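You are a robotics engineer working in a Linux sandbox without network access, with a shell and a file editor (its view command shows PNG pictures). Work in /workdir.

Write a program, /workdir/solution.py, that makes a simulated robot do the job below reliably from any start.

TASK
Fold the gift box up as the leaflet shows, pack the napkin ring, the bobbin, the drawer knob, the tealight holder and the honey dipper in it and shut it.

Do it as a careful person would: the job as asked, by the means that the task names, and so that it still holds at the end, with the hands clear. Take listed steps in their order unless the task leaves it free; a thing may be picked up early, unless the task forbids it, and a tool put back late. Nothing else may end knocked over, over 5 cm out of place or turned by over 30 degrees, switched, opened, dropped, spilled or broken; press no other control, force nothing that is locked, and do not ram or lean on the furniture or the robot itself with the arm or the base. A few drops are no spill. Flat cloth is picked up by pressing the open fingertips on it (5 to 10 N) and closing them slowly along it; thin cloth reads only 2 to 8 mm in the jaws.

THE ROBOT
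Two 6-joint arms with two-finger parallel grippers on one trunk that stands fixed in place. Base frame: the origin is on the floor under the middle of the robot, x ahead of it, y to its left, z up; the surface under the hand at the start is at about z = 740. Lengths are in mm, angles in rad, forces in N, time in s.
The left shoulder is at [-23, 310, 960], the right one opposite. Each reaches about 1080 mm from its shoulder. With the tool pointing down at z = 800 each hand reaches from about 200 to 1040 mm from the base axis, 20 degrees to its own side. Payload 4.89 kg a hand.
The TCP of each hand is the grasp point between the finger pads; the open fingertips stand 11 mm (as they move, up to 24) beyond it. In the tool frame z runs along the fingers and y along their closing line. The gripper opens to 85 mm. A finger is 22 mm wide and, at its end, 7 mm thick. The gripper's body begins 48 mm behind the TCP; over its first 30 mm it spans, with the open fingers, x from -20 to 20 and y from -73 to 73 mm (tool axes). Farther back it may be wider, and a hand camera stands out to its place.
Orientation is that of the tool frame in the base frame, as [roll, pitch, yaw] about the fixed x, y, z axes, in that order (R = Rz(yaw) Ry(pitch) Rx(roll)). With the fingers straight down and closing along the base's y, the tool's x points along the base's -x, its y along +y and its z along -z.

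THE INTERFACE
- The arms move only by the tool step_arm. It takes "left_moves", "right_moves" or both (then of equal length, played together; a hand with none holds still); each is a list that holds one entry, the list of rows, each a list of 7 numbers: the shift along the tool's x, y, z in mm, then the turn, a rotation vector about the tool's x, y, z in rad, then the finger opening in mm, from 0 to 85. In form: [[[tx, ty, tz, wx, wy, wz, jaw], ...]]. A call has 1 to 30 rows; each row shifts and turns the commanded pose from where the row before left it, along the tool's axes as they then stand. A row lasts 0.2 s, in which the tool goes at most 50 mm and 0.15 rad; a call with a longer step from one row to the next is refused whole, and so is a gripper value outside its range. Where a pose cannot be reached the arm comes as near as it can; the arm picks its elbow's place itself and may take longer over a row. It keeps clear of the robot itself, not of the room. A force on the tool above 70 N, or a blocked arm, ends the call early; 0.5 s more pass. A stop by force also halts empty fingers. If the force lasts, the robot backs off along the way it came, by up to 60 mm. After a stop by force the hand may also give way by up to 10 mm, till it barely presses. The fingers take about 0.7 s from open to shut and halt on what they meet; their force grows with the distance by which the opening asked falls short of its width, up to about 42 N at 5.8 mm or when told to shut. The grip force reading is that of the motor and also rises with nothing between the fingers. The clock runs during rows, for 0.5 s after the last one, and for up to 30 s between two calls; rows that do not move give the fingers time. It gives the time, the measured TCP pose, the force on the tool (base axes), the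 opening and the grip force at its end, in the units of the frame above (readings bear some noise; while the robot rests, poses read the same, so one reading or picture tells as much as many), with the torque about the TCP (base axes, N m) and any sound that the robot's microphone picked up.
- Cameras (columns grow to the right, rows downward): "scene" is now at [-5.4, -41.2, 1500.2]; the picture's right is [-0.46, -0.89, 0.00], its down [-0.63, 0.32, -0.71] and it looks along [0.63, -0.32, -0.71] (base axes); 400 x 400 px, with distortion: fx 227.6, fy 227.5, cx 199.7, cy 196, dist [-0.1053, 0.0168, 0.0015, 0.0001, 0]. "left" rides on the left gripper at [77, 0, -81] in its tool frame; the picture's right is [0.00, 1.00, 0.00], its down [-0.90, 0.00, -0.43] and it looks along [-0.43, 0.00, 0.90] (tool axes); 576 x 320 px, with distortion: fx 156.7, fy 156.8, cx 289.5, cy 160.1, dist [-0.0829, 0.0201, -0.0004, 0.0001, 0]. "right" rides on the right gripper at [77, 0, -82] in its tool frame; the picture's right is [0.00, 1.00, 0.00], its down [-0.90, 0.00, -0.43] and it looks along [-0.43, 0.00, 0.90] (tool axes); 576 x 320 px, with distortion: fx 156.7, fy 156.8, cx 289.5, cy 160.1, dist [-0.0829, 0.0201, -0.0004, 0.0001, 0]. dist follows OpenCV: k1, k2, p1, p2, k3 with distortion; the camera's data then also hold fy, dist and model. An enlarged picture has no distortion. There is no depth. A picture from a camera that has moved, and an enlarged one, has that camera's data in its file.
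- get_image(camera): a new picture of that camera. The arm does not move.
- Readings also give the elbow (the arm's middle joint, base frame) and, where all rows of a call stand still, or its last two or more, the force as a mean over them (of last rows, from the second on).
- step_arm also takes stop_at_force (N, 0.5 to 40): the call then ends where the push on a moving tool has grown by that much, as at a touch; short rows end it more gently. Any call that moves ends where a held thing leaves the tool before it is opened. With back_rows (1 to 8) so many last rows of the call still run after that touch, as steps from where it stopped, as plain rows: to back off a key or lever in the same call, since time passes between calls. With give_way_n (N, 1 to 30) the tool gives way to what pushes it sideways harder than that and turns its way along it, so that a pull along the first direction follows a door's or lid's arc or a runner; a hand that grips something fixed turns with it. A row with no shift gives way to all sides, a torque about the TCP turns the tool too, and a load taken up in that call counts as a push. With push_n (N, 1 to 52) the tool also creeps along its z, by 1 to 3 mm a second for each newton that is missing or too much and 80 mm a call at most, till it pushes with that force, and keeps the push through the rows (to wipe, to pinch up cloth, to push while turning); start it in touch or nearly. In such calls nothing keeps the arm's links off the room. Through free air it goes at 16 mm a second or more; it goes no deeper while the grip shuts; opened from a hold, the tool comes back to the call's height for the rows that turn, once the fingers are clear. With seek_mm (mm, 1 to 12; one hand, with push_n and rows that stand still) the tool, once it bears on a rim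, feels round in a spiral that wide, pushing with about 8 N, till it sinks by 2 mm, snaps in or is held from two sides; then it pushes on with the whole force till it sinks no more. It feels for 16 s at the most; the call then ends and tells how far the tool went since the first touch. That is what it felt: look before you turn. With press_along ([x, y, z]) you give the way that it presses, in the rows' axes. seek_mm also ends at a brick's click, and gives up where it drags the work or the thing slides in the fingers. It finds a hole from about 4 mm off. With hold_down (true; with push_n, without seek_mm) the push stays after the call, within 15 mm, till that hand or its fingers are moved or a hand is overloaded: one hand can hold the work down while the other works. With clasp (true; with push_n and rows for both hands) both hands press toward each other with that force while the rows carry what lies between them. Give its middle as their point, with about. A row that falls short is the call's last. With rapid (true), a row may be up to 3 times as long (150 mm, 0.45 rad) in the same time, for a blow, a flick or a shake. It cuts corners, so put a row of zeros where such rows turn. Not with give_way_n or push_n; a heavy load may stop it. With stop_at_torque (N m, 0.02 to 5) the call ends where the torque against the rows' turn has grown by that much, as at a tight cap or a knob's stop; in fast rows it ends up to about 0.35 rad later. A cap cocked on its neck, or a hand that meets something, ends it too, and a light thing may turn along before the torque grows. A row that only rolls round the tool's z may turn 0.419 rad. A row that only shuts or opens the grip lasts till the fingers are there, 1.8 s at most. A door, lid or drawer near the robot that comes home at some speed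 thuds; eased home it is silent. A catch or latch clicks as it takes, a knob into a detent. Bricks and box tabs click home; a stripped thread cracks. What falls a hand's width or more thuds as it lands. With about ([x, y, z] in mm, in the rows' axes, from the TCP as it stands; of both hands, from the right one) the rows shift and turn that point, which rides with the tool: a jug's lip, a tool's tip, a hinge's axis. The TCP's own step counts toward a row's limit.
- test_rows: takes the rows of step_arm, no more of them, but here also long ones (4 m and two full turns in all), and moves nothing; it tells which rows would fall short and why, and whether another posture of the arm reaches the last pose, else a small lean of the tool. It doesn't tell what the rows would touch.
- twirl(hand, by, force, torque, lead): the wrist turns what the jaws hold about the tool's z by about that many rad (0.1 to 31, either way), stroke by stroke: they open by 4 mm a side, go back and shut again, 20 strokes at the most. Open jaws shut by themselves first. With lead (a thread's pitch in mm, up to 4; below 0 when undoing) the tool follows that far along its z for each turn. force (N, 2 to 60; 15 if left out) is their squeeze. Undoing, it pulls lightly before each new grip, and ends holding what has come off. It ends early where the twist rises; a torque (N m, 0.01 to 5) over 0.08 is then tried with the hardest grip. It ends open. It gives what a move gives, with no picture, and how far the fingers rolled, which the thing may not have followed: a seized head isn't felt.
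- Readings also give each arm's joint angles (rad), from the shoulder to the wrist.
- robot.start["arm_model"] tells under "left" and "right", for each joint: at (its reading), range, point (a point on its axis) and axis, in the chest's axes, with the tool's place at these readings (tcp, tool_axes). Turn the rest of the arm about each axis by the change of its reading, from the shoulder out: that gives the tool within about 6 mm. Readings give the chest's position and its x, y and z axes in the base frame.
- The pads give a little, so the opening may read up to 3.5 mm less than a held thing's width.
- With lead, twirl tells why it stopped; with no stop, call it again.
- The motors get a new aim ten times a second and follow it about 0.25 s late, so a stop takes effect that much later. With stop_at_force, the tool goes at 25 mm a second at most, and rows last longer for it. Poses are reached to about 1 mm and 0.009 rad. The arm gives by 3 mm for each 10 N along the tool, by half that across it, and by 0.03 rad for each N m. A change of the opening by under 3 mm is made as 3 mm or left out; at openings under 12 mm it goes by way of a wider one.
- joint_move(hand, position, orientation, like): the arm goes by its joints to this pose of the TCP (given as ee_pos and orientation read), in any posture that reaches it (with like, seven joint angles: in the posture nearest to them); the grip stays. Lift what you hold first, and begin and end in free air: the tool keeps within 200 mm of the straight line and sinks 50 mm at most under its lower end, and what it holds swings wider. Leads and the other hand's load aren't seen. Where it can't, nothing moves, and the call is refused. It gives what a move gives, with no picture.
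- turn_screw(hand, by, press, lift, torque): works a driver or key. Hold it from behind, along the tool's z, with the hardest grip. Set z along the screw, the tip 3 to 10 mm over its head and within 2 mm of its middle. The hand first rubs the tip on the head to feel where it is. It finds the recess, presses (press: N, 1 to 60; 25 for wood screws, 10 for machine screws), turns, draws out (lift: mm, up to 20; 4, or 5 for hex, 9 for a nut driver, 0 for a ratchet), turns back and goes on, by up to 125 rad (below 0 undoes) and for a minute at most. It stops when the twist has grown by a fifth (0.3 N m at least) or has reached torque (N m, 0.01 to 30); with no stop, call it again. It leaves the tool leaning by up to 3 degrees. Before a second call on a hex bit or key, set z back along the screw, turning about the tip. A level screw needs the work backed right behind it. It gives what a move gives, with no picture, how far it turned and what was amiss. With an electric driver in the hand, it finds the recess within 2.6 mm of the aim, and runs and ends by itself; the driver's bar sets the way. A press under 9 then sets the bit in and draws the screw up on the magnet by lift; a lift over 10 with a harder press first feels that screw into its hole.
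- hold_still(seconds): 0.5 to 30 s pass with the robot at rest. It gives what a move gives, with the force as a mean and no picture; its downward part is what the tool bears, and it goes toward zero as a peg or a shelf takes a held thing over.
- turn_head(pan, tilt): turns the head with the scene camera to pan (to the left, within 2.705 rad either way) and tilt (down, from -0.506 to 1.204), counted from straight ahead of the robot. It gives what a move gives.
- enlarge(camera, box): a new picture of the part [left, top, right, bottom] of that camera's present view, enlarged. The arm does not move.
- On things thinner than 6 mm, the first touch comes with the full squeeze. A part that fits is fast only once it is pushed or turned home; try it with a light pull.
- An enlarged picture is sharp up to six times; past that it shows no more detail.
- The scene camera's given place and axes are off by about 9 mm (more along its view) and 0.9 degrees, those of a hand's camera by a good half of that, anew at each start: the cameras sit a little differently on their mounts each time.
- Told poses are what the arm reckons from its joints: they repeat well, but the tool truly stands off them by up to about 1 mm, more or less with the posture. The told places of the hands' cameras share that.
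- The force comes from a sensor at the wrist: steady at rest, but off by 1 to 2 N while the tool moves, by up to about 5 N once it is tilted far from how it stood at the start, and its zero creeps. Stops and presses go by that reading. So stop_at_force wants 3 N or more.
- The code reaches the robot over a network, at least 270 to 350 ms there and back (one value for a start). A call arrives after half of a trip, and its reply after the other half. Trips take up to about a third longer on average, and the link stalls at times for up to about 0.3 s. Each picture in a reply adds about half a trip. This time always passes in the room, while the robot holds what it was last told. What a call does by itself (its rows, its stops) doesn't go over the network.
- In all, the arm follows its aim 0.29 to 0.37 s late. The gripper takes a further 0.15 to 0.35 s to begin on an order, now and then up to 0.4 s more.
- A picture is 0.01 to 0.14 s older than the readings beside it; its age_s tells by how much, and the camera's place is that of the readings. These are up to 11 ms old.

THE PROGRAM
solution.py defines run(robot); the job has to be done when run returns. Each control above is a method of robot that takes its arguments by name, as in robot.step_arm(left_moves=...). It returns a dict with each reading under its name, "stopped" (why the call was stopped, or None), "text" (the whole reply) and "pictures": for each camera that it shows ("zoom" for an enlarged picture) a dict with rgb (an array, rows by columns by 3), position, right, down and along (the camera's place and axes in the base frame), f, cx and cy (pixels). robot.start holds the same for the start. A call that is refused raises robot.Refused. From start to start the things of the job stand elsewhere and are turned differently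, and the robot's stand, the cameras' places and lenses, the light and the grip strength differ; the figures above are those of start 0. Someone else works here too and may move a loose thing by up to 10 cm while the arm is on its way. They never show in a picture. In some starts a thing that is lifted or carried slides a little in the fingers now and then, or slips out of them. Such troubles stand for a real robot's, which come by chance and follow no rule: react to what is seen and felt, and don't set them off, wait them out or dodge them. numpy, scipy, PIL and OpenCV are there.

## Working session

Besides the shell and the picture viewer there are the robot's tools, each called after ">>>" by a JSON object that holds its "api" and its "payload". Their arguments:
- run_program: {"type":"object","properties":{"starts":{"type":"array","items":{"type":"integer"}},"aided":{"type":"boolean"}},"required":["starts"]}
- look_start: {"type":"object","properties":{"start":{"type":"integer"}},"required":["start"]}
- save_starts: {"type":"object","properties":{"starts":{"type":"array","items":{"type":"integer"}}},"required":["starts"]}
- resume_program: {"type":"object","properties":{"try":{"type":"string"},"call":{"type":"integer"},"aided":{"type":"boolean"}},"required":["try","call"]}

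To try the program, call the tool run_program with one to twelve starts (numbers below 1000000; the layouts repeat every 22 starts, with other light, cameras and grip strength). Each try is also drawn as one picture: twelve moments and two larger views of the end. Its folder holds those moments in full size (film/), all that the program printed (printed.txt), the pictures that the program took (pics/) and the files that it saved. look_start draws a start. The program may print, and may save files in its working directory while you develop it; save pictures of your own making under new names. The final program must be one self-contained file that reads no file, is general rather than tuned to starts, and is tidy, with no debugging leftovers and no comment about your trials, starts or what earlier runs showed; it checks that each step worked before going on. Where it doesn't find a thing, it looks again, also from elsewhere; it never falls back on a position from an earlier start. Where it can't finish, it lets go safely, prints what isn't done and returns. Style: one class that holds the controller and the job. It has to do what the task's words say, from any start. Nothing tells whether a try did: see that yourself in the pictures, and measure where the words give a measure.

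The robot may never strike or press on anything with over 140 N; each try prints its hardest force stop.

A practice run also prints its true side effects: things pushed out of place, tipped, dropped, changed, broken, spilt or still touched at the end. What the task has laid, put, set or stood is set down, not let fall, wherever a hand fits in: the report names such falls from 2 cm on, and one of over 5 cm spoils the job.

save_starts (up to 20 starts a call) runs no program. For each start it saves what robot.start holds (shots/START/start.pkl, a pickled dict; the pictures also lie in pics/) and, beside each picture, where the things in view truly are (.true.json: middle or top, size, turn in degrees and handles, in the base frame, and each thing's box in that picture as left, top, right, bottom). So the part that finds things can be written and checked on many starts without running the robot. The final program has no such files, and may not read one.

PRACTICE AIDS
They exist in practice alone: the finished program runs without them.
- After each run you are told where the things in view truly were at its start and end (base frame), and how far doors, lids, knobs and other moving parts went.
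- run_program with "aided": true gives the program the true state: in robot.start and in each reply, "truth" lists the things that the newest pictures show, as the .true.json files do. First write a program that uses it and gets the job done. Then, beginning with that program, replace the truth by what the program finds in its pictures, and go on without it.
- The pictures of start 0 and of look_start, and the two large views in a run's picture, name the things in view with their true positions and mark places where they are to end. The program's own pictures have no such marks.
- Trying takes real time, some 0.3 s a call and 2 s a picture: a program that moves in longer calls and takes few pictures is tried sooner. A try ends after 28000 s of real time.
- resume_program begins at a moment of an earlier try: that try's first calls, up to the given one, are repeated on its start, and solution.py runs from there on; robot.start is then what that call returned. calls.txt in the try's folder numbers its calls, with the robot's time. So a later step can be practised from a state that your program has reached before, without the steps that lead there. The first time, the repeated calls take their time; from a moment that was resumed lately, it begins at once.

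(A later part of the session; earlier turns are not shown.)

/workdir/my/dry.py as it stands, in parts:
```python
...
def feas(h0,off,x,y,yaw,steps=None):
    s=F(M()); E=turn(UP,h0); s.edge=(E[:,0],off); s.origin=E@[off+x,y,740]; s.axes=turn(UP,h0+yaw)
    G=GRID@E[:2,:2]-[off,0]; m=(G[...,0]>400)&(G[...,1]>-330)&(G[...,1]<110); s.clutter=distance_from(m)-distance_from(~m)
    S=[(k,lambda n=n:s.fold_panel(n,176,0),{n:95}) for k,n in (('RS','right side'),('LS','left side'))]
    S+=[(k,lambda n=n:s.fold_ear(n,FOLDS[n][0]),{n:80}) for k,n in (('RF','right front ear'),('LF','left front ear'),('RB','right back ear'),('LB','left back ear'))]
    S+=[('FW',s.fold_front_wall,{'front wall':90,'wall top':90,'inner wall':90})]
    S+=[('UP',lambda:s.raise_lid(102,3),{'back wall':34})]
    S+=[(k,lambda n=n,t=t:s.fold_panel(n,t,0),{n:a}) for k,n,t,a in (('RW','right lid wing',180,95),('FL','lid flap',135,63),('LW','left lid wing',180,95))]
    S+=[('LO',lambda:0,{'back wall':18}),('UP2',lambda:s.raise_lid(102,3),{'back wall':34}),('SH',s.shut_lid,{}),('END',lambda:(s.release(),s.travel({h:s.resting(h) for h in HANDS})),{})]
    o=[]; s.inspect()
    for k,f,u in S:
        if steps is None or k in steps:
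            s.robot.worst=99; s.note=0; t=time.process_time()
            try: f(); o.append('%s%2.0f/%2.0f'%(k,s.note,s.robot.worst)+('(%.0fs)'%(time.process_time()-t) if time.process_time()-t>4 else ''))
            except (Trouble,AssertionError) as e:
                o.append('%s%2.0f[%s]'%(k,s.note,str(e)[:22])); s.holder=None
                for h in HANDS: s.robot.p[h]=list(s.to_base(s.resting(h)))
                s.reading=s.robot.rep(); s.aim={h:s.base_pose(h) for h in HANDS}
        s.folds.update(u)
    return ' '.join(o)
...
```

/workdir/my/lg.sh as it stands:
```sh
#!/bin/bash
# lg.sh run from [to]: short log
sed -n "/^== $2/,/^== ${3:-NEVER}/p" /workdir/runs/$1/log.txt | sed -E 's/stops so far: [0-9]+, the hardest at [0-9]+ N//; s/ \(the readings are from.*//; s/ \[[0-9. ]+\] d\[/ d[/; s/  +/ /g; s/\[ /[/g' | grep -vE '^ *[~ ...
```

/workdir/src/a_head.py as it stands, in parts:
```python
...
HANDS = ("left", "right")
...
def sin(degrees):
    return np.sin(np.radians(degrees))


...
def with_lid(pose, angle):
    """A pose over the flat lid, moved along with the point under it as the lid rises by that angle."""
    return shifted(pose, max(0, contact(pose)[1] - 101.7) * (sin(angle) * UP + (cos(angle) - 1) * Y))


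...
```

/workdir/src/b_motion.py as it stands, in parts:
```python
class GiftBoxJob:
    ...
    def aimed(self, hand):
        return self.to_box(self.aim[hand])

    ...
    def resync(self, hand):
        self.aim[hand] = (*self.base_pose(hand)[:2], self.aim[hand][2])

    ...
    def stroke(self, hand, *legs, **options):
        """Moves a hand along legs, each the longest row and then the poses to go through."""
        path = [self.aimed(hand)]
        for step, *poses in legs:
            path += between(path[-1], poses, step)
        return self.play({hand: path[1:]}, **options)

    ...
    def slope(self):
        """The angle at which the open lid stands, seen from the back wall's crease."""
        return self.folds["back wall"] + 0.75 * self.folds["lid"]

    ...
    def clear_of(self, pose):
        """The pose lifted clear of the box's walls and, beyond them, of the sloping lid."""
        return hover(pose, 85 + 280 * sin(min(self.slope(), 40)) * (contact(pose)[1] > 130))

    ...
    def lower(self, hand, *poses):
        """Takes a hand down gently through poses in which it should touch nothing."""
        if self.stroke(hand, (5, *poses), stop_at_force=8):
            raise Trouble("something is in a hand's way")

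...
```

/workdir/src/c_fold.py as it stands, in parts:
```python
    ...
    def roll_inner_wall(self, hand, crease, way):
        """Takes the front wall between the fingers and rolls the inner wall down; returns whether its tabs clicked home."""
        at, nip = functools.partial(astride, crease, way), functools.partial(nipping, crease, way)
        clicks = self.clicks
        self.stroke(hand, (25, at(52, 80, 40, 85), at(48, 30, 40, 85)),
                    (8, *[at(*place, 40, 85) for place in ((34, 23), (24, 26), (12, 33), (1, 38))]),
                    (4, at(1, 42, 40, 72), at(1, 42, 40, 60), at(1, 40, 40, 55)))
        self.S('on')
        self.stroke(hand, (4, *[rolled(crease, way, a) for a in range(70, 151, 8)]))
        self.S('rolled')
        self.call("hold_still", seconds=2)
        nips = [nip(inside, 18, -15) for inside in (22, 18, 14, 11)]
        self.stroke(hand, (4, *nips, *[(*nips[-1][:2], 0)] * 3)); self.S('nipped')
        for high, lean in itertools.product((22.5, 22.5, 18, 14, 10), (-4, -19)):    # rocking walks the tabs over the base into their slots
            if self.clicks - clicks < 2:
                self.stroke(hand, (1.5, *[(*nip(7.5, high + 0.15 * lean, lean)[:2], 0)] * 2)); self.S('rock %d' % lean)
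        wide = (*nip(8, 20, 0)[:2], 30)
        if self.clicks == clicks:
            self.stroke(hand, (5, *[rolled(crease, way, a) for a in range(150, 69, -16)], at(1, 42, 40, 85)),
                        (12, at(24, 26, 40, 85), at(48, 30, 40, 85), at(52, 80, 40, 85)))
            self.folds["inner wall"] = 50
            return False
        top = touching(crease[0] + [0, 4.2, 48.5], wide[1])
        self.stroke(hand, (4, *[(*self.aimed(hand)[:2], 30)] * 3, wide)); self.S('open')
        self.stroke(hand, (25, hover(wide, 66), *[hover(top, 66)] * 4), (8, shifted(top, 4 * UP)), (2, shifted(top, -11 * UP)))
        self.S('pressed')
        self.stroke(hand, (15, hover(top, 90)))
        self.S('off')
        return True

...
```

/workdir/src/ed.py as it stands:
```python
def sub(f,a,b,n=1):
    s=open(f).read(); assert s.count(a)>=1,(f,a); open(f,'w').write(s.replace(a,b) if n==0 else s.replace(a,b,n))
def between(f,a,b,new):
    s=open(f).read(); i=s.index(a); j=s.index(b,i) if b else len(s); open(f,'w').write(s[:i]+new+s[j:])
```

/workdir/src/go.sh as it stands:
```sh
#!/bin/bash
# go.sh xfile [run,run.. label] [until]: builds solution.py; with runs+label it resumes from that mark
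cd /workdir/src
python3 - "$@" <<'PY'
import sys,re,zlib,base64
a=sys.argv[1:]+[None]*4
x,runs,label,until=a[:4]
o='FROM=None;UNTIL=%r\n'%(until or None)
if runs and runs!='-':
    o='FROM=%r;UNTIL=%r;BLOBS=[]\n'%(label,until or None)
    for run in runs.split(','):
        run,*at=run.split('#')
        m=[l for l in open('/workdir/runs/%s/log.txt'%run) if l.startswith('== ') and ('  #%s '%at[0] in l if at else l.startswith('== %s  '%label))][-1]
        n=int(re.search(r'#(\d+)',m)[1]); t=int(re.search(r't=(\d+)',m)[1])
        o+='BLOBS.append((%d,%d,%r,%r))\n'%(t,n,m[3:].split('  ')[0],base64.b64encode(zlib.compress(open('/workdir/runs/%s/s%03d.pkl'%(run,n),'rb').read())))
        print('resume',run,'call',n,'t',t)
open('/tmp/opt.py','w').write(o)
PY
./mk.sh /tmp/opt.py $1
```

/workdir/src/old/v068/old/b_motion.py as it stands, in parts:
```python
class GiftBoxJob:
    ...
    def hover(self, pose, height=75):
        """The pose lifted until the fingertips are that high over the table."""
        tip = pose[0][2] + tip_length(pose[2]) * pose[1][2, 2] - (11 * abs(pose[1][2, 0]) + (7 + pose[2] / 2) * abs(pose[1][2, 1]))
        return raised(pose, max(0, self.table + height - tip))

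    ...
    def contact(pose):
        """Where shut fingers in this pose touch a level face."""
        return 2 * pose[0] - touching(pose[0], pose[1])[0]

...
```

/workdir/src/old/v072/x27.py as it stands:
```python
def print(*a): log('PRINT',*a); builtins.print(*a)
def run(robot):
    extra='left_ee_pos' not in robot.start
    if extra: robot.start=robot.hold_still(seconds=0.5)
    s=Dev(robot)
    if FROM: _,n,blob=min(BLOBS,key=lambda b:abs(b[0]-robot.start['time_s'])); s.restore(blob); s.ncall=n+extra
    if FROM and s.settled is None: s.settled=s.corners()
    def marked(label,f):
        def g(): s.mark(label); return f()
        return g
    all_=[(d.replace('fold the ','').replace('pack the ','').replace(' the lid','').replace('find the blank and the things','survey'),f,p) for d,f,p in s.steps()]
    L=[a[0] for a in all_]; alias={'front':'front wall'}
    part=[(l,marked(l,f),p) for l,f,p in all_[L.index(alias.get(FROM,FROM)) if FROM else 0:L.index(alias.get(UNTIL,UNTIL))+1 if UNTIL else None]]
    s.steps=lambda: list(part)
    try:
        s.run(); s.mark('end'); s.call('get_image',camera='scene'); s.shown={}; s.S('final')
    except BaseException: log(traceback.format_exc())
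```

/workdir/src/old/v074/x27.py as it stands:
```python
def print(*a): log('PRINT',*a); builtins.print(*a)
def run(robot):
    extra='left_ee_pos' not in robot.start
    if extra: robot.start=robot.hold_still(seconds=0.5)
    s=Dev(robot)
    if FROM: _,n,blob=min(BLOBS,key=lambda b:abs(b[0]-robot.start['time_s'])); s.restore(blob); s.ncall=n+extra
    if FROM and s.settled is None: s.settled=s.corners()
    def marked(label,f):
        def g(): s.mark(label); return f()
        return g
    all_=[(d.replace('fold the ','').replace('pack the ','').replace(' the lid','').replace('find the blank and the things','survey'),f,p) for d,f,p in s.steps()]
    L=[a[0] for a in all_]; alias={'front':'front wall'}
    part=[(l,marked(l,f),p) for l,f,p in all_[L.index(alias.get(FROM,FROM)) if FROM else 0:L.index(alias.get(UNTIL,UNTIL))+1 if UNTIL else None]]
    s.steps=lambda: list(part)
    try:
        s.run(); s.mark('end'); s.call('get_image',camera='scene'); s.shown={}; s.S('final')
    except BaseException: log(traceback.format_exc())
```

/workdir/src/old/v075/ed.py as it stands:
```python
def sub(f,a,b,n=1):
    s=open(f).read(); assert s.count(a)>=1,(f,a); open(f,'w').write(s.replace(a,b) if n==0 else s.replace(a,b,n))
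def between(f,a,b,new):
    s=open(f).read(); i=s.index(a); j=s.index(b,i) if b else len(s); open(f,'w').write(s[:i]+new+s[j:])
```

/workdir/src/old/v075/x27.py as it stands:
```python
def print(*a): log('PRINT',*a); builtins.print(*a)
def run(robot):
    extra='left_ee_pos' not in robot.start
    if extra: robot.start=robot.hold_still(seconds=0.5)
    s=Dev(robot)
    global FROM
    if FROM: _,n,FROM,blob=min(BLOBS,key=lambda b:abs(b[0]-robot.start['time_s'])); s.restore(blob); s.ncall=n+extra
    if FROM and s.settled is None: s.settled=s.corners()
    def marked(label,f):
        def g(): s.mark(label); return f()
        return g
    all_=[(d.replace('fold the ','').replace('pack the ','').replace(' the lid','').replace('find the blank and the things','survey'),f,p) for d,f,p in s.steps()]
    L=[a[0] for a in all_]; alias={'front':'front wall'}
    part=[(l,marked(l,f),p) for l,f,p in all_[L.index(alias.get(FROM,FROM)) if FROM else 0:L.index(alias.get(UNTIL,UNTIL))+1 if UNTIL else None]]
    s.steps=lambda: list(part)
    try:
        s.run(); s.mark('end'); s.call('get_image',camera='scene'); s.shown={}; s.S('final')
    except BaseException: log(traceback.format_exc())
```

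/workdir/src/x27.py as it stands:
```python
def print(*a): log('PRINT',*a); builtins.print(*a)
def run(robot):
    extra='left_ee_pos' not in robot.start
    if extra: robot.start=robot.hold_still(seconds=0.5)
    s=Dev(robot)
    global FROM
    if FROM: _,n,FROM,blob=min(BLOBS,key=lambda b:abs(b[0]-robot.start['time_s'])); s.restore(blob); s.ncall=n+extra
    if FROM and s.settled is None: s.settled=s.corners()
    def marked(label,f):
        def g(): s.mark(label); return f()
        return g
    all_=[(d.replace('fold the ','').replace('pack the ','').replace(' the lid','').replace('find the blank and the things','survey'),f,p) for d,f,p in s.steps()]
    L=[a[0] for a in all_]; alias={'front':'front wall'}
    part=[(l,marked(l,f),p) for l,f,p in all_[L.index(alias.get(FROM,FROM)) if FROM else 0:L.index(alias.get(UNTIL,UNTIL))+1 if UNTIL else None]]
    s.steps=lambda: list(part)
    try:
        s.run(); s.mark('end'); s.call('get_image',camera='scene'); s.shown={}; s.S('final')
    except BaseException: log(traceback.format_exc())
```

```bash
cd /workdir; cat src/mock.py; cd my; sed -i 's/str(e)\[:22\]/str(e)[:int(os.environ.get("E",22))]/; s/except (Trouble,AssertionError) as e:/except (Trouble,AssertionError) as e:\n                if os.environ.get("E"): traceback.print_exc()/' dry.py; E=300 python3 dry.py "[(45,520,88,-234,0,['UP','RW','FL'])]"
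```

```text
class Mock:
    """Kinematic stand-in for the robot."""
    class Refused(Exception): pass
    def __init__(s,poses=None):
        D=tool_axes(-UP,y=Y)
        s.p=poses or {'left':[np.array([470.,0,1010]),D,85.],'right':[np.array([534.,-582,1018]),D,85.]}
        s.t=0; s.F={h:np.zeros(3) for h in HANDS}; s.start=s.rep(); s.calls=0; s.worst=99
    def rep(s,stopped=None):
        r=dict(time_s=round(s.t,1),stopped=stopped,text='',pictures={},truth=[])
        for h in HANDS:
            r[h+'_ee_pos']=list(s.p[h][0]); r[h+'_orientation']=list(Rotation.from_matrix(s.p[h][1]).as_euler('xyz')); r[h+'_opening']=s.p[h][2]; r[h+'_wrist_force']=list(s.F[h]); r[h+'_finger_force']=0
        return r
    def step_arm(s,left_moves=None,right_moves=None,rapid=False,push_n=None,stop_at_force=None,**k):
        s.calls+=1; n=0
        for h,m in(('left',left_moves),('right',right_moves)):
            if not m: continue
            n=len(m[0]); assert 1<=n<=30
            s.F[h]=UP*(push_n or 0)
            for r in m[0]:
                assert np.linalg.norm(r[:3])<=(150 if rapid else 50) and np.linalg.norm(r[3:6])<=(.45 if rapid else .15),(r,rapid)
                assert 0<=r[6]<=85
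                p,R,_=s.p[h]; s.p[h]=[p+R@r[:3],R@Rotation.from_rotvec(r[3:6]).as_matrix(),r[6]]
                q=joints_for(h,[s.p[h]])[0]
                assert np.all(q>JOINT_LOW)&np.all(q<JOINT_HIGH),(h,q,s.p[h][0])
                if stop_at_force and s.p[h][0][2]<740+TIP: s.t+=2; return s.rep('the force on the tool changed')
        s.t+=n*.2+.9; return s.rep()
    def get_image(s,camera): s.t+=.4; return s.rep()
    enlarge=None
(45, 520, 88, -234, 0, ['UP', 'RW', 'FL']) UP21/31 RW24/38 FL24[('right', array([0.85164295,        nan,        nan,        nan, 1.13719365,
       0.84054951]), array([ 448.66600779,  381.66134589, 1032.05555792]))] 4sTraceback (most recent call last):
  File "/workdir/my/dry.py", line 43, in feas
    try: f(); o.append('%s%2.0f/%2.0f'%(k,s.note,s.robot.worst)+('(%.0fs)'%(time.process_time()-t) if time.process_time()-t>4 else ''))
         ~^^
  File "/workdir/my/dry.py", line 37, in <lambda>
    S+=[(k,lambda n=n,t=t:s.fold_panel(n,t,0),{n:a}) for k,n,t,a in (('RW','right lid wing',180,95),('FL','lid flap',135,63),('LW','left lid wing',180,95))]
                          ~~~~~~~~~~~~^^^^^^^
  File "<string>", line 1167, in fold_panel
  File "<string>", line 993, in inspect
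  File "<string>", line 826, in let_go
  File "<string>", line 664, in stroke
  File "<string>", line 634, in play
  File "<string>", line 611, in call
  File "/workdir/my/dry.py", line 10, in step_arm
    r=Mock.step_arm(s,left_moves and [left_moves[0][i:i+1]],right_moves and [right_moves[0][i:i+1]],**k)
  File "<string>", line 24, in step_arm
AssertionError: ('right', array([0.85164295,        nan,        nan,        nan, 1.13719365,
       0.84054951]), array([ 448.66600779,  381.66134589, 1032.05555792]))
```

```bash
cd /workdir/src; cat > /tmp/e1.py <<'EOF'
from ed import *
between('b_motion.py','    def clear_of(','    def lower(','''    def clear_of(self, pose):
        """The pose lifted clear of the box's walls and, beyond them, of the sloping lid."""
        return hover(pose, 85 + np.clip(contact(pose)[1] - 101.7, 0, 280) * sin(min(self.slope(), 40)))

    def let_go(self):
        """Lifts the hands that are down at the box, the holding one last."""
        for hand in sorted(HANDS, key=lambda hand: hand == self.holder):
            if self.clear_of(self.pose(hand))[0][2] > self.pose(hand)[0][2] + 15:
                self.resync(hand)
                pose = self.aimed(hand)
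                self.stroke(hand, (30, with_lid(hover(pose, 85), self.slope()) if hand == self.holder else self.clear_of(pose)))
                self.resync(hand)

''')
EOF
PYTHONPATH=. python3 /tmp/e1.py; cd ../my; timeout 560 python3 dry.py "[(h,o,88,a,0,['UP','RW','FL','LW','LO','UP2']) for h,o,a in ((0,465,-135),(45,520,-234),(45,572,-234),(45,622,-234))]"; ls /workdir/runs | tail -16; grep -h '^== back wall' /workdir/runs/074_start*/log.txt; for d in /workdir/runs/074*; do echo $d $(grep -h '^== right lid wing' $d/log.txt | head -1); done
```

```text
(0, 465, 88, -135, 0, ['UP', 'RW', 'FL', 'LW', 'LO', 'UP2']) UP19/39 RW24/29 FL24/39 LW24/48 LO 0/99 UP224/17 14s
(45, 520, 88, -234, 0, ['UP', 'RW', 'FL', 'LW', 'LO', 'UP2']) UP21/31 RW24/47 FL24/31 LW24/13 LO 0/99 UP224/33 10s
(45, 572, 88, -234, 0, ['UP', 'RW', 'FL', 'LW', 'LO', 'UP2']) UP21/48 RW24/47 FL24/63 LW24/38 LO 0/99 UP224/33 9s
(45, 622, 88, -234, 0, ['UP', 'RW', 'FL', 'LW', 'LO', 'UP2']) UP12/31 RW24/47 FL24/63 LW24/53 LO 0/99 UP224/37 8s
073_start14
073_start17
073_start18
073_start20
073_start21
073_start3
073_start6
073_start7
073_start8
074_start1
074_start10
074_start12
074_start2
074_start4
074_start8
075_start1
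== back wall  #227 t=605 cpu=23
== back wall  #207 t=562 cpu=21
== back wall  #226 t=588 cpu=29
== back wall  #215 t=566 cpu=22
/workdir/runs/074_start1
/workdir/runs/074_start10
/workdir/runs/074_start12 == right lid wing #176 t=468 cpu=19
/workdir/runs/074_start2 == right lid wing #163 t=444 cpu=18
/workdir/runs/074_start4 == right lid wing #165 t=433 cpu=20
/workdir/runs/074_start8 == right lid wing #164 t=430 cpu=17
```

```bash
cd /workdir/src; grep -n "def press_base\|def slope\|def clear_of" *.py; W=200 ../my/lg.sh 074_start1 "front wall" | grep -vE '^ fit|^plan' | sed -n 1,60p; ./go.sh x27.py '074_start1#223' x "left lid wing"
```

```text
b_motion.py:106:    def slope(self):
b_motion.py:255:    def clear_of(self, pose):
c_fold.py:72:    def press_base(self):
== front wall #174 t=435 cpu=16
moves [('drag', array([-12.3, -12.3, 0. ]))] #174 434.8 L [38.3 4.1 217.4] F [1 1 0] j85 d[-2.2 -2.8] -0.1 
moves [] #183 449.7 d[-1.6 -2. ] -0.1 
held #187 464.2 L [-2. -220.6 100.6] F [1 1 0] j0 hold30 d[-0.9 -1.9] -0.1 
floor -1.3 #191 469.5 L [-0.9 -221.1 25.2] F [0 1 2] j0 hold40 d[-0.6 -2.1] -0.1 
push #193 472.6 L [0.2 -212. 26.3] F [3 -19 1] j0 hold39 d[0.2 0.2] -0.1 
t45 #194 474.8 L [0.4 -196.6 61. ] F [1 -11 8] j0 hold41 d[0.2 0.6] -0.2 WT=17 IW=33
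rest #195 476.7 L [-0.6 -217.9 26.6] F [1 1 1] j0 hold41 d[0.4 0.8] -0.3 WT=4 IW=13
up #196 483.4 L [-0.3 -109.2 94. ] F [0 0 3] j0 hold40 d[0.8 0.5] -0.4 FW=88 WT=8 IW=18 LFE=89 RFE=89
over #197 487.2 L [0.3 -74.1 81. ] F [1 -6 10] j0 hold40 d[0.8 0.3] -0.4 LS=74 FW=101 WT=46 IW=27 LFE=143 RFE=147
back #198 488.5 L [0.3 -74.7 81. ] F [1 3 10] j0 hold40 d[0.9 0.3] -0.4 RFE=143
stopped #199 490.7 L [0.4 -75.3 80.8] F [-1 -1 5] j0 hold41 d[0.9 0.4] -0.4 
back #200 492.2 L [0.9 -76.2 80.5] F [-2 6 13] j0 hold41 d[0.8 0.3] -0.4 FW=99 WT=49
stopped #201 494.4 L [1.3 -76.5 80.1] F [-2 0 5] j0 hold41 d[0.8 0.2] -0.4 LFE=145 RFE=145
back #202 495.9 L [1.4 -79.6 80.8] F [0 6 12] j0 hold41 d[0.8 0.3] -0.4 LS=76 FW=96 WT=54 LFE=138 RFE=138
stopped #203 498.0 L [1.8 -79.6 79.5] F [-2 0 5] j0 hold42 d[0.8 0.3] -0.4 LS=81 WT=60 IW=23
back #204 499.8 L [1.3 -75.4 79.7] F [2 -5 9] j0 hold42 d[0.8 0.3] -0.4 LFE=136 RFE=136
stopped #205 502.0 L [1.3 -75.6 79.7] F [-1 0 5] j0 hold41 d[1. 0.5] -0.4 
down #205 502.0 L [1.3 -75.6 79.7] F [-1 0 5] j0 hold41 d[1. 0.5] -0.4 
off #207 510.0 L [-0. -163.2 138.7] F [1 1 0] j0 hold41 d[1.5 -0. ] -0.5 FW=57 WT=33 IW=14 LFE=82 RFE=84
on #208 516.9 L [0.4 -94.9 76.1] F [0 1 6] j58 hold41 d[1.6 -0.1] -0.4 FW=86 WT=37 IW=16 LFE=89 RFE=89
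rolled #209 520.7 L [0.2 -84.5 47. ] F [1 7 8] j45 hold40 d[1.6 -0.2] -0.4 LS=87 WT=30 IW=100
nipped #211 525.9 L [0.5 -87.7 40.1] F [1 14 0] j41 hold42 d[2. -1.6] -0.7 WT=26 IW=115 tab [32.3 18.6]
rock -4 #212 528.3 L [-0.1 -91.4 38.6] F [0 15 -5] j39 hold41 d[1.5 -4.4] -1.2 tab [33.1 19.8]
rock -19 #213 530.6 L [0.3 -94.6 41.8] F [0 0 -4] j31 hold44 d[1.8 -3.9] -0.9 tilt2 BW=2 LS=89 FW=90 WT=34 IW=130 tab [17.4 7.9]
rock -4 #214 532.4 L [1. -99.8 48.1] F [2 -8 1] j12 hold41 d[2.1 -3.9] -1.2 BW=0 WT=50 IW=125 tab [10.1 5.1]
rock -19 #215 534.1 L [1.1 -97.8 47.3] F [2 -10 1] j17 hold41 d[2.2 -3.5] -0.9 WT=59 IW=120 tab [6.4 4. ]
rock -4 #216 535.9 L [1. -99.9 49.4] F [1 -8 4] j10 hold40 d[2.2 -3.2] -0.9 tab [6.3 4. ]
rock -19 #217 537.6 L [1.2 -96.9 48. ] F [2 -11 3] j16 hold41 d[2. -3.] -0.9 tab [6.3 3.9]
rock -4 #218 539.4 L [1. -99.4 50.1] F [1 -6 6] j10 hold41 d[2. -2.9] -0.8 tab [6.3 4. ]
rock -19 #219 541.2 L [0.7 -96.8 48.6] F [2 -8 5] j16 hold41 d[2.1 -2.7] -0.7 tab [6.3 3.9]
NOT YET #223 555.1 L [45.3 -0.9 216.7] F [0 1 0] j85 d[-2.7 -3. ] -0.1 FW=57 WT=26 IW=72
== front wall #223 t=555 cpu=17
held #227 568.5 L [0.1 -128.5 116.4] F [0 2 0] j85 hold29 d[-2. -2.7] -0.3 
PRINT Trying again: the box is not where it was.
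== front wall #235 t=582 cpu=18
held #239 595.6 L [-0.3 -127.9 117.5] F [0 2 0] j85 hold31 d[-2.8 -3.1] -0.2 
on #240 600.1 L [-0.6 -94.7 75.2] F [0 1 1] j56 hold40 d[-1.3 -1.3] 0.2 FW=90
rolled #241 603.9 L [-0.3 -88.2 48.6] F [-1 -4 5] j31 hold40 d[-1.2 -1.5] 0.2 WT=45 IW=104 tab [30.1 12.2]
nipped #243 610.0 L [-0.1 -95.2 48.7] F [0 -7 8] j16 hold40 d[-1.2 -1.4] 0.2 WT=53 IW=123 tab [8.7 4.6]
rock -4 #244 612.4 L [-0.2 -98.2 49.2] F [1 -4 4] j10 hold40 d[-1.1 -1.3] 0.2 WT=58 tab [6.4 4.1]
rock -19 #245 614.8 L [-0.3 -95.5 48.6] F [1 -5 4] j16 hold40 d[-1.1 -1.3] 0.2 WT=60 IW=120 tab [6.2 3.9]
rock -4 #246 617.1 L [-0.3 -98.2 50.2] F [1 -4 5] j10 hold40 d[-1.1 -1.3] 0.2 tab [6.3 4. ]
rock -19 #247 619.5 L [-0.3 -95.2 49.1] F [2 -6 4] j16 hold40 d[-1. -1.2] 0.3 tab [6.3 3.9]
rock -4 #248 621.9 L [-0.3 -98.3 50.4] F [1 -4 5] j10 hold41 d[-0.9 -1.3] 0.3 tab [6.3 4. ]
rock -19 #249 623.6 L [-0.3 -95.3 49.7] F [1 -5 5] j16 hold41 d[-0.6 -1.6] 0.1 tab [6.3 3.9]
rock -4 #250 625.4 L [-0.3 -98.2 51.1] F [1 -4 5] j10 hold41 d[-0.6 -1.6] 0.1 tab [6.3 4. ]
rock -19 #251 627.1 L [-0.3 -95.1 49.8] F [1 -6 6] j16 hold41 d[-0.2 -1.4] -0.1 tab [6.3 3.9]
NOT YET #256 643.8 L [45.9 -1.3 217. ] F [0 1 0] j85 d[-2.8 -2.7] -0.2 FW=57 WT=26 IW=72
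== front wall #256 t=644 cpu=19
held #260 658.5 L [-0.4 -127.7 117.4] F [0 3 0] j85 hold31 d[-2.4 -2.8] -0.1 
PRINT Trying again: the box is not where it was.
== front wall #268 t=674 cpu=20
held #272 686.8 L [-0.3 -128.5 117.9] F [0 2 0] j85 hold30 d[-3.2 -3. ] -0.2 
on #273 691.3 L [-0. -94.8 75.4] F [0 0 1] j56 hold40 d[-1.7 -1.6] 0.3 FW=90
rolled #274 695.1 L [-0.5 -87.9 47.2] F [1 -1 4] j32 hold41 d[-1.3 -1.6] 0.1 WT=45 IW=104 tab [29.9 12. ]
nipped #276 700.2 L [-0.3 -95.5 48.7] F [1 -5 7] j16 hold41 d[-1.4 -1.6] 0.0 WT=52 IW=124 tab [8.7 4.7]
rock -4 #277 702.0 L [-0.1 -98.3 49.7] F [0 -3 4] j10 hold41 d[-1. -1.5] 0.0 WT=58 IW=122 tab [6.4 4.1]
rock -19 #278 703.8 L [-0.5 -95.8 48.8] F [3 -5 5] j16 hold42 d[-1. -1.4] 0.1 WT=60 IW=120 tab [6.3 3.9]
rock -4 #279 705.5 L [-0.5 -98.5 50.1] F [0 -3 5] j10 hold41 d[-0.9 -1.5] 0.2 tab [6.4 4. ]
resume 074_start1 call 223 t 555
```

>>> {"api": "resume_program", "payload": {"try": "074_start1", "call": 223, "aided": true}}

```text
start 1: the program ran to its end; ended at 1001 s after 161 calls; force stops 0; side effects: none; picture: runs/076_start1/film.png
truly, at the start (base frame, mm): gift box middle [645.0, 525.0, 742.0], turned 90.0 degrees; napkin ring middle [965.0, 378.0, 751.0], turned -121.0 degrees; gift box inside top [643.0, 525.0, 743.0], turned 90.0 degrees; bobbin middle [815.0, 161.0, 752.0], turned 18.0 degrees; drawer knob middle [1050.0, 190.0, 752.0], turned 20.0 degrees; tealight holder middle [887.0, 342.0, 751.0], turned -85.0 degrees; honey dipper middle [896.0, 135.0, 751.0], turned 70.0 degrees; gift box back wall middle [519.0, 526.0, 742.0], turned to -0.1 degrees (shut 90.0, open 0.0); gift box right back ear middle [520.0, 647.0, 742.0], turned to -0.0 degrees (shut 90.0, open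 0.0); gift box lid middle [398.0, 527.0, 741.0], turned to 0.1 degrees (shut 90.0, open 0.0); gift box right lid wing middle [396.0, 638.0, 741.0], turned to 0.0 degrees (shut 90.0, open 0.0); gift box left back ear middle [519.0, 406.0, 742.0], turned to -0.0 degrees (shut 90.0, open 0.0); gift box right side middle [645.0, 646.0, 742.0], turned to -0.0 degrees (shut 90.0, open 0.0); gift box left lid wing middle [395.0, 416.0, 741.0], turned to 0.0 degrees (shut 90.0, open 0.0); gift box left side middle [644.0, 405.0, 742.0], turned to -0.0 degrees (shut 90.0, open 0.0); gift box lid flap middle [282.0, 527.0, 741.0], turned to -0.0 degrees (shut 90.0, open 0.0)
truly, at the end (base frame, mm): gift box middle [684.0, 337.0, 742.0], turned 47.0 degrees; napkin ring middle [990.0, 454.0, 751.0], turned -121.0 degrees; gift box inside top [683.0, 338.0, 743.0], turned 47.0 degrees; bobbin middle [963.0, 309.0, 752.0], turned 63.0 degrees; drawer knob middle [1050.0, 190.0, 752.0], turned 20.0 degrees; tealight holder middle [611.0, 745.0, 751.0], turned -43.0 degrees; honey dipper middle [896.0, 135.0, 751.0], turned 70.0 degrees; gift box lid flap middle [420.0, 585.0, 742.0], turned to 0.0 degrees (shut 90.0, open 0.0); gift box lid middle [505.0, 506.0, 741.0], turned to 0.0 degrees (shut 90.0, open 0.0); gift box left lid wing middle [426.0, 427.0, 742.0], turned to 0.0 degrees (shut 90.0, open 0.0); gift box right lid wing middle [578.0, 589.0, 742.0], turned to 0.1 degrees (shut 90.0, open 0.0)
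truly, parts that move: gift box back wall turns from 90 (shut) to 0 (open) degrees: -0.1 at the start, -0.1 to 1.9 on the way, -0 at the end; gift box right back ear turns from 90 (shut) to 0 (open) degrees: -0 at the start, -0 to 81.4 on the way, 81.3 at the end; gift box lid turns from 90 (shut) to 0 (open) degrees: 0.1 at the start, -0 to 0.1 on the way, 0 at the end; gift box right lid wing turns from 90 (shut) to 0 (open) degrees: 0 at the start, 0 to 0.1 on the way, 0.1 at the end; gift box left back ear turns from 90 (shut) to 0 (open) degrees: -0 at the start, -0 to 89.2 on the way, 89 at the end; gift box right side turns from 90 (shut) to 0 (open) degrees: -0 at the start, -0 to 90.6 on the way, 90.6 at the end; gift box left lid wing turns from 90 (shut) to 0 (open) degrees: 0 at the start, 0 to 0 on the way, 0 at the end; gift box left side turns from 90 (shut) to 0 (open) degrees: -0 at the start, -0 to 90.5 on the way, 90.5 at the end
Trying again: a hand could not reach its place.
Not done: front wall; back wall; right lid wing; lid flap; left lid wing
```

```bash
cd /workdir; W=200 my/lg.sh 076_start1 "front wall" | grep -vE '^ fit|^plan' | sed -n 1,50p
```

```text
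== front wall #223 t=556 cpu=0
held #229 570.2 L [0.4 -128.3 116.3] F [0 2 0] j85 hold31 d[-2. -2.7] -0.3 
on #230 574.7 L [0.4 -94.6 74.5] F [0 1 1] j56 hold40 d[-0.7 -1.3] 0.4 FW=90 LFE=90 RFE=90
rolled #231 578.4 L [0.1 -88.2 46.6] F [0 0 4] j32 hold40 d[-0.5 -1.6] 0.3 WT=46 IW=104 tab [29.3 11.6]
nipped #233 584.4 L [0.4 -95.3 47.9] F [1 -5 8] j16 hold40 d[-0.4 -1.6] 0.3 WT=54 IW=123 tab [8.6 4.6]
rock -4 #234 586.8 L [0.4 -98.2 48.3] F [2 -2 3] j10 hold40 d[-0. -1.2] 0.1 WT=58 tab [6.4 4.1]
rock -19 #235 589.2 L [0.3 -95.7 47.8] F [2 -5 4] j16 hold40 d[-0. -1.2] 0.1 WT=60 IW=120 tab [6.3 3.9]
rock -4 #236 591.5 L [0.3 -98.2 49.2] F [2 -3 5] j10 hold39 d[-0. -1.2] 0.1 tab [6.3 3.9]
rock -19 #237 593.9 L [0.3 -95.4 48.2] F [2 -6 4] j16 hold41 d[-0. -1.2] 0.1 tab [6.3 3.9]
rock -4 #238 596.6 L [0.3 -98.4 48. ] F [1 0 12] j10 hold41 d[0.1 -1.3] 0.2 tab [6.3 3.9]
rock -19 #239 598.8 L [0.3 -95.8 46.3] F [2 -2 10] j17 hold41 d[0.1 -1.3] 0.2 tab [6.3 3.9]
rock -4 #240 601.2 L [0.4 -98.4 45.4] F [0 0 13] j10 hold40 d[0.1 -1.3] 0.2 tab [6.2 3.9]
rock -19 #241 603.4 L [0.5 -96.3 43.5] F [1 -3 12] j18 hold41 d[0.3 -1.5] 0.0 tab [6.3 3.9]
rock -4 #242 605.7 L [0.5 -98.5 41. ] F [0 -2 13] j10 hold40 d[0.3 -1.5] 0.0 tab [6.3 3.9]
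rock -19 #243 608.0 L [0.6 -96.8 39.5] F [1 -2 12] j19 hold41 d[0.3 -1.5] 0.0 tab [6.3 3.9]
NOT YET #247 623.1 L [46.6 -1.1 216.5] F [0 1 1] j85 d[-2.6 -2.7] -0.2 FW=57 WT=26 IW=72 LFE=88 RFE=88
== front wall #247 t=623 cpu=1
held #253 639.5 L [0. -128. 116.7] F [-1 2 -1] j85 hold29 d[-2.3 -2.7] -0.2 
on #254 644.0 L [0.5 -94.9 74.4] F [0 0 0] j56 hold40 d[-0.4 -0.5] 0.6 FW=88 LFE=90 RFE=90
rolled #255 647.8 L [-0.1 -87.7 47.1] F [0 -1 5] j31 hold40 d[-0.3 -0.8] 0.5 FW=90 WT=44 IW=106 tab [28.9 11.5]
 ! 652.8 stopped in row 4 (left hand): the held thing left the tool; the commanded pose is now the measured one
nipped #258 655.6 L [0.1 -95.2 47.7] F [-1 -1 6] j16 hold39 d[-0.2 -0.8] 0.5 WT=55 IW=122 tab [7.5 4.4]
rock -4 #259 658.1 L [0.4 -97.6 48. ] F [0 0 1] j10 hold40 d[-0. -1.] 0.4 WT=58 tab [6.3 4.1]
rock -19 #260 660.5 L [0.3 -94.8 48.5] F [3 -2 4] j16 hold40 d[-0. -1.] 0.4 WT=60 IW=120 tab [6.3 3.9]
rock -4 #261 662.8 L [0.3 -98. 49.2] F [0 1 5] j10 hold40 d[-0. -1.] 0.4 tab [6.3 3.9]
rock -19 #262 664.6 L [0.2 -94.9 49.2] F [3 -2 5] j16 hold40 d[-0. -1.] 0.4 tab [6.3 3.9]
rock -4 #263 666.5 L [0.1 -98.1 48.7] F [-2 2 13] j10 hold41 d[-0. -1.] 0.4 tab [6.3 3.9]
rock -19 #264 668.1 L [0.3 -95.4 47. ] F [-1 1 10] j17 hold41 d[-0. -1.] 0.4 tab [6.3 3.9]
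rock -4 #265 669.8 L [0.6 -97.9 46. ] F [1 2 13] j10 hold41 d[-0. -1.] 0.4 tab [6.2 3.9]
rock -19 #266 671.4 L [0.7 -95.9 44.2] F [1 -1 12] j18 hold41 d[-0. -1.] 0.4 tab [6.4 3.9]
rock -4 #267 673.2 L [0.7 -98.1 43.1] F [0 3 17] j11 hold41 d[0.1 -0.9] 0.3 tab [6.3 3.9]
rock -19 #268 674.7 L [0.5 -96.4 41.1] F [1 1 14] j18 hold40 d[0.1 -0.9] 0.3 tab [6.3 3.8]
NOT YET #273 692.8 L [44.7 -12.6 216.3] F [1 1 1] j85 d[-2.4 -2. ] -0.2 FW=57 WT=27 IW=72 LFE=88 RFE=88
== front wall #273 t=693 cpu=2
held #279 710.3 L [0.5 -128. 117.3] F [0 2 0] j85 hold31 d[-2.1 -1.9] -0.3 
on #280 714.9 L [0.3 -95. 75.2] F [1 0 1] j55 hold41 d[-0.9 -1. ] 0.1 FW=89 LFE=90 RFE=90
 ! 718.6 stopped in row 14 (left hand): the held thing left the tool; the commanded pose is now the measured one
rolled #282 719.7 L [-0.2 -87.6 46.1] F [0 0 4] j32 hold41 d[-0.7 -1. ] 0.0 WT=45 IW=104 tab [29.5 12. ]
nipped #284 725.8 L [0.2 -95.4 47.3] F [1 -7 5] j16 hold41 d[-0.4 -1.2] 0.1 FW=91 WT=54 IW=123 tab [8.3 4.5]
rock -4 #285 728.2 L [0.2 -97.8 47.9] F [1 -2 2] j10 hold41 d[-0.5 -1.1] 0.1 WT=58 tab [6.4 4.1]
rock -19 #286 730.6 L [0.2 -95.2 47.7] F [2 -6 4] j16 hold41 d[-0.5 -1.1] 0.1 WT=60 IW=120 tab [6.3 3.9]
rock -4 #287 732.9 L [0.1 -97.9 49.2] F [0 -2 4] j10 hold41 d[-0.5 -1.1] 0.1 tab [6.3 4. ]
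rock -19 #288 735.3 L [-0.2 -94.9 48.6] F [3 -3 5] j16 hold41 d[-0.5 -1.1] 0.1 tab [6.2 3.9]
rock -4 #289 737.9 L [0.1 -97.8 48.1] F [-1 0 11] j10 hold41 d[-0.5 -1.1] 0.1 tab [6.2 3.9]
rock -19 #290 740.0 L [0.4 -95.4 46.2] F [-2 0 11] j17 hold40 d[-0.5 -1.1] 0.1 tab [6.3 3.9]
rock -4 #291 742.4 L [0.3 -98.1 45.3] F [0 0 14] j10 hold40 d[-0.4 -0.9] 0.1 tab [6.3 3.9]
rock -19 #292 744.5 L [0.3 -96.1 43.4] F [-2 -1 13] j18 hold41 d[-0.2 -1.1] 0.0 tab [6.3 3.9]
rock -4 #293 746.9 L [0.5 -98. 41.2] F [1 0 14] j10 hold40 d[-0.2 -1.1] 0.0 tab [6.3 3.9]
rock -19 #294 749.1 L [0.4 -96.7 39.2] F [1 -3 11] j19 hold40 d[-0.2 -1.1] 0.0 tab [6.3 3.8]
NOT YET #299 765.7 L [44.9 -12.6 216.4] F [0 2 1] j85 d[-2.6 -2.1] -0.1 FW=57 WT=26 IW=72 LFE=88 RFE=88
```

```bash
cd /workdir/src; python3 - <<'EOF'
from ed import *
sub('c_fold.py','(22.5, 22.5, 18, 14, 10)','(22.5, 22.5, 18, 18)')
EOF
./go.sh x27.py; head -c 300 ../solution.py
```

```text
"""Folds a mailer box from its flat blank, packs five wooden things in it and shuts it.

Lengths are in mm. The box's frame has its origin under the middle of the base, x toward the right
side (away from the robot), y toward the lid and z up. A pose is (TCP, tool axes, opening).
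"""
import functools
```

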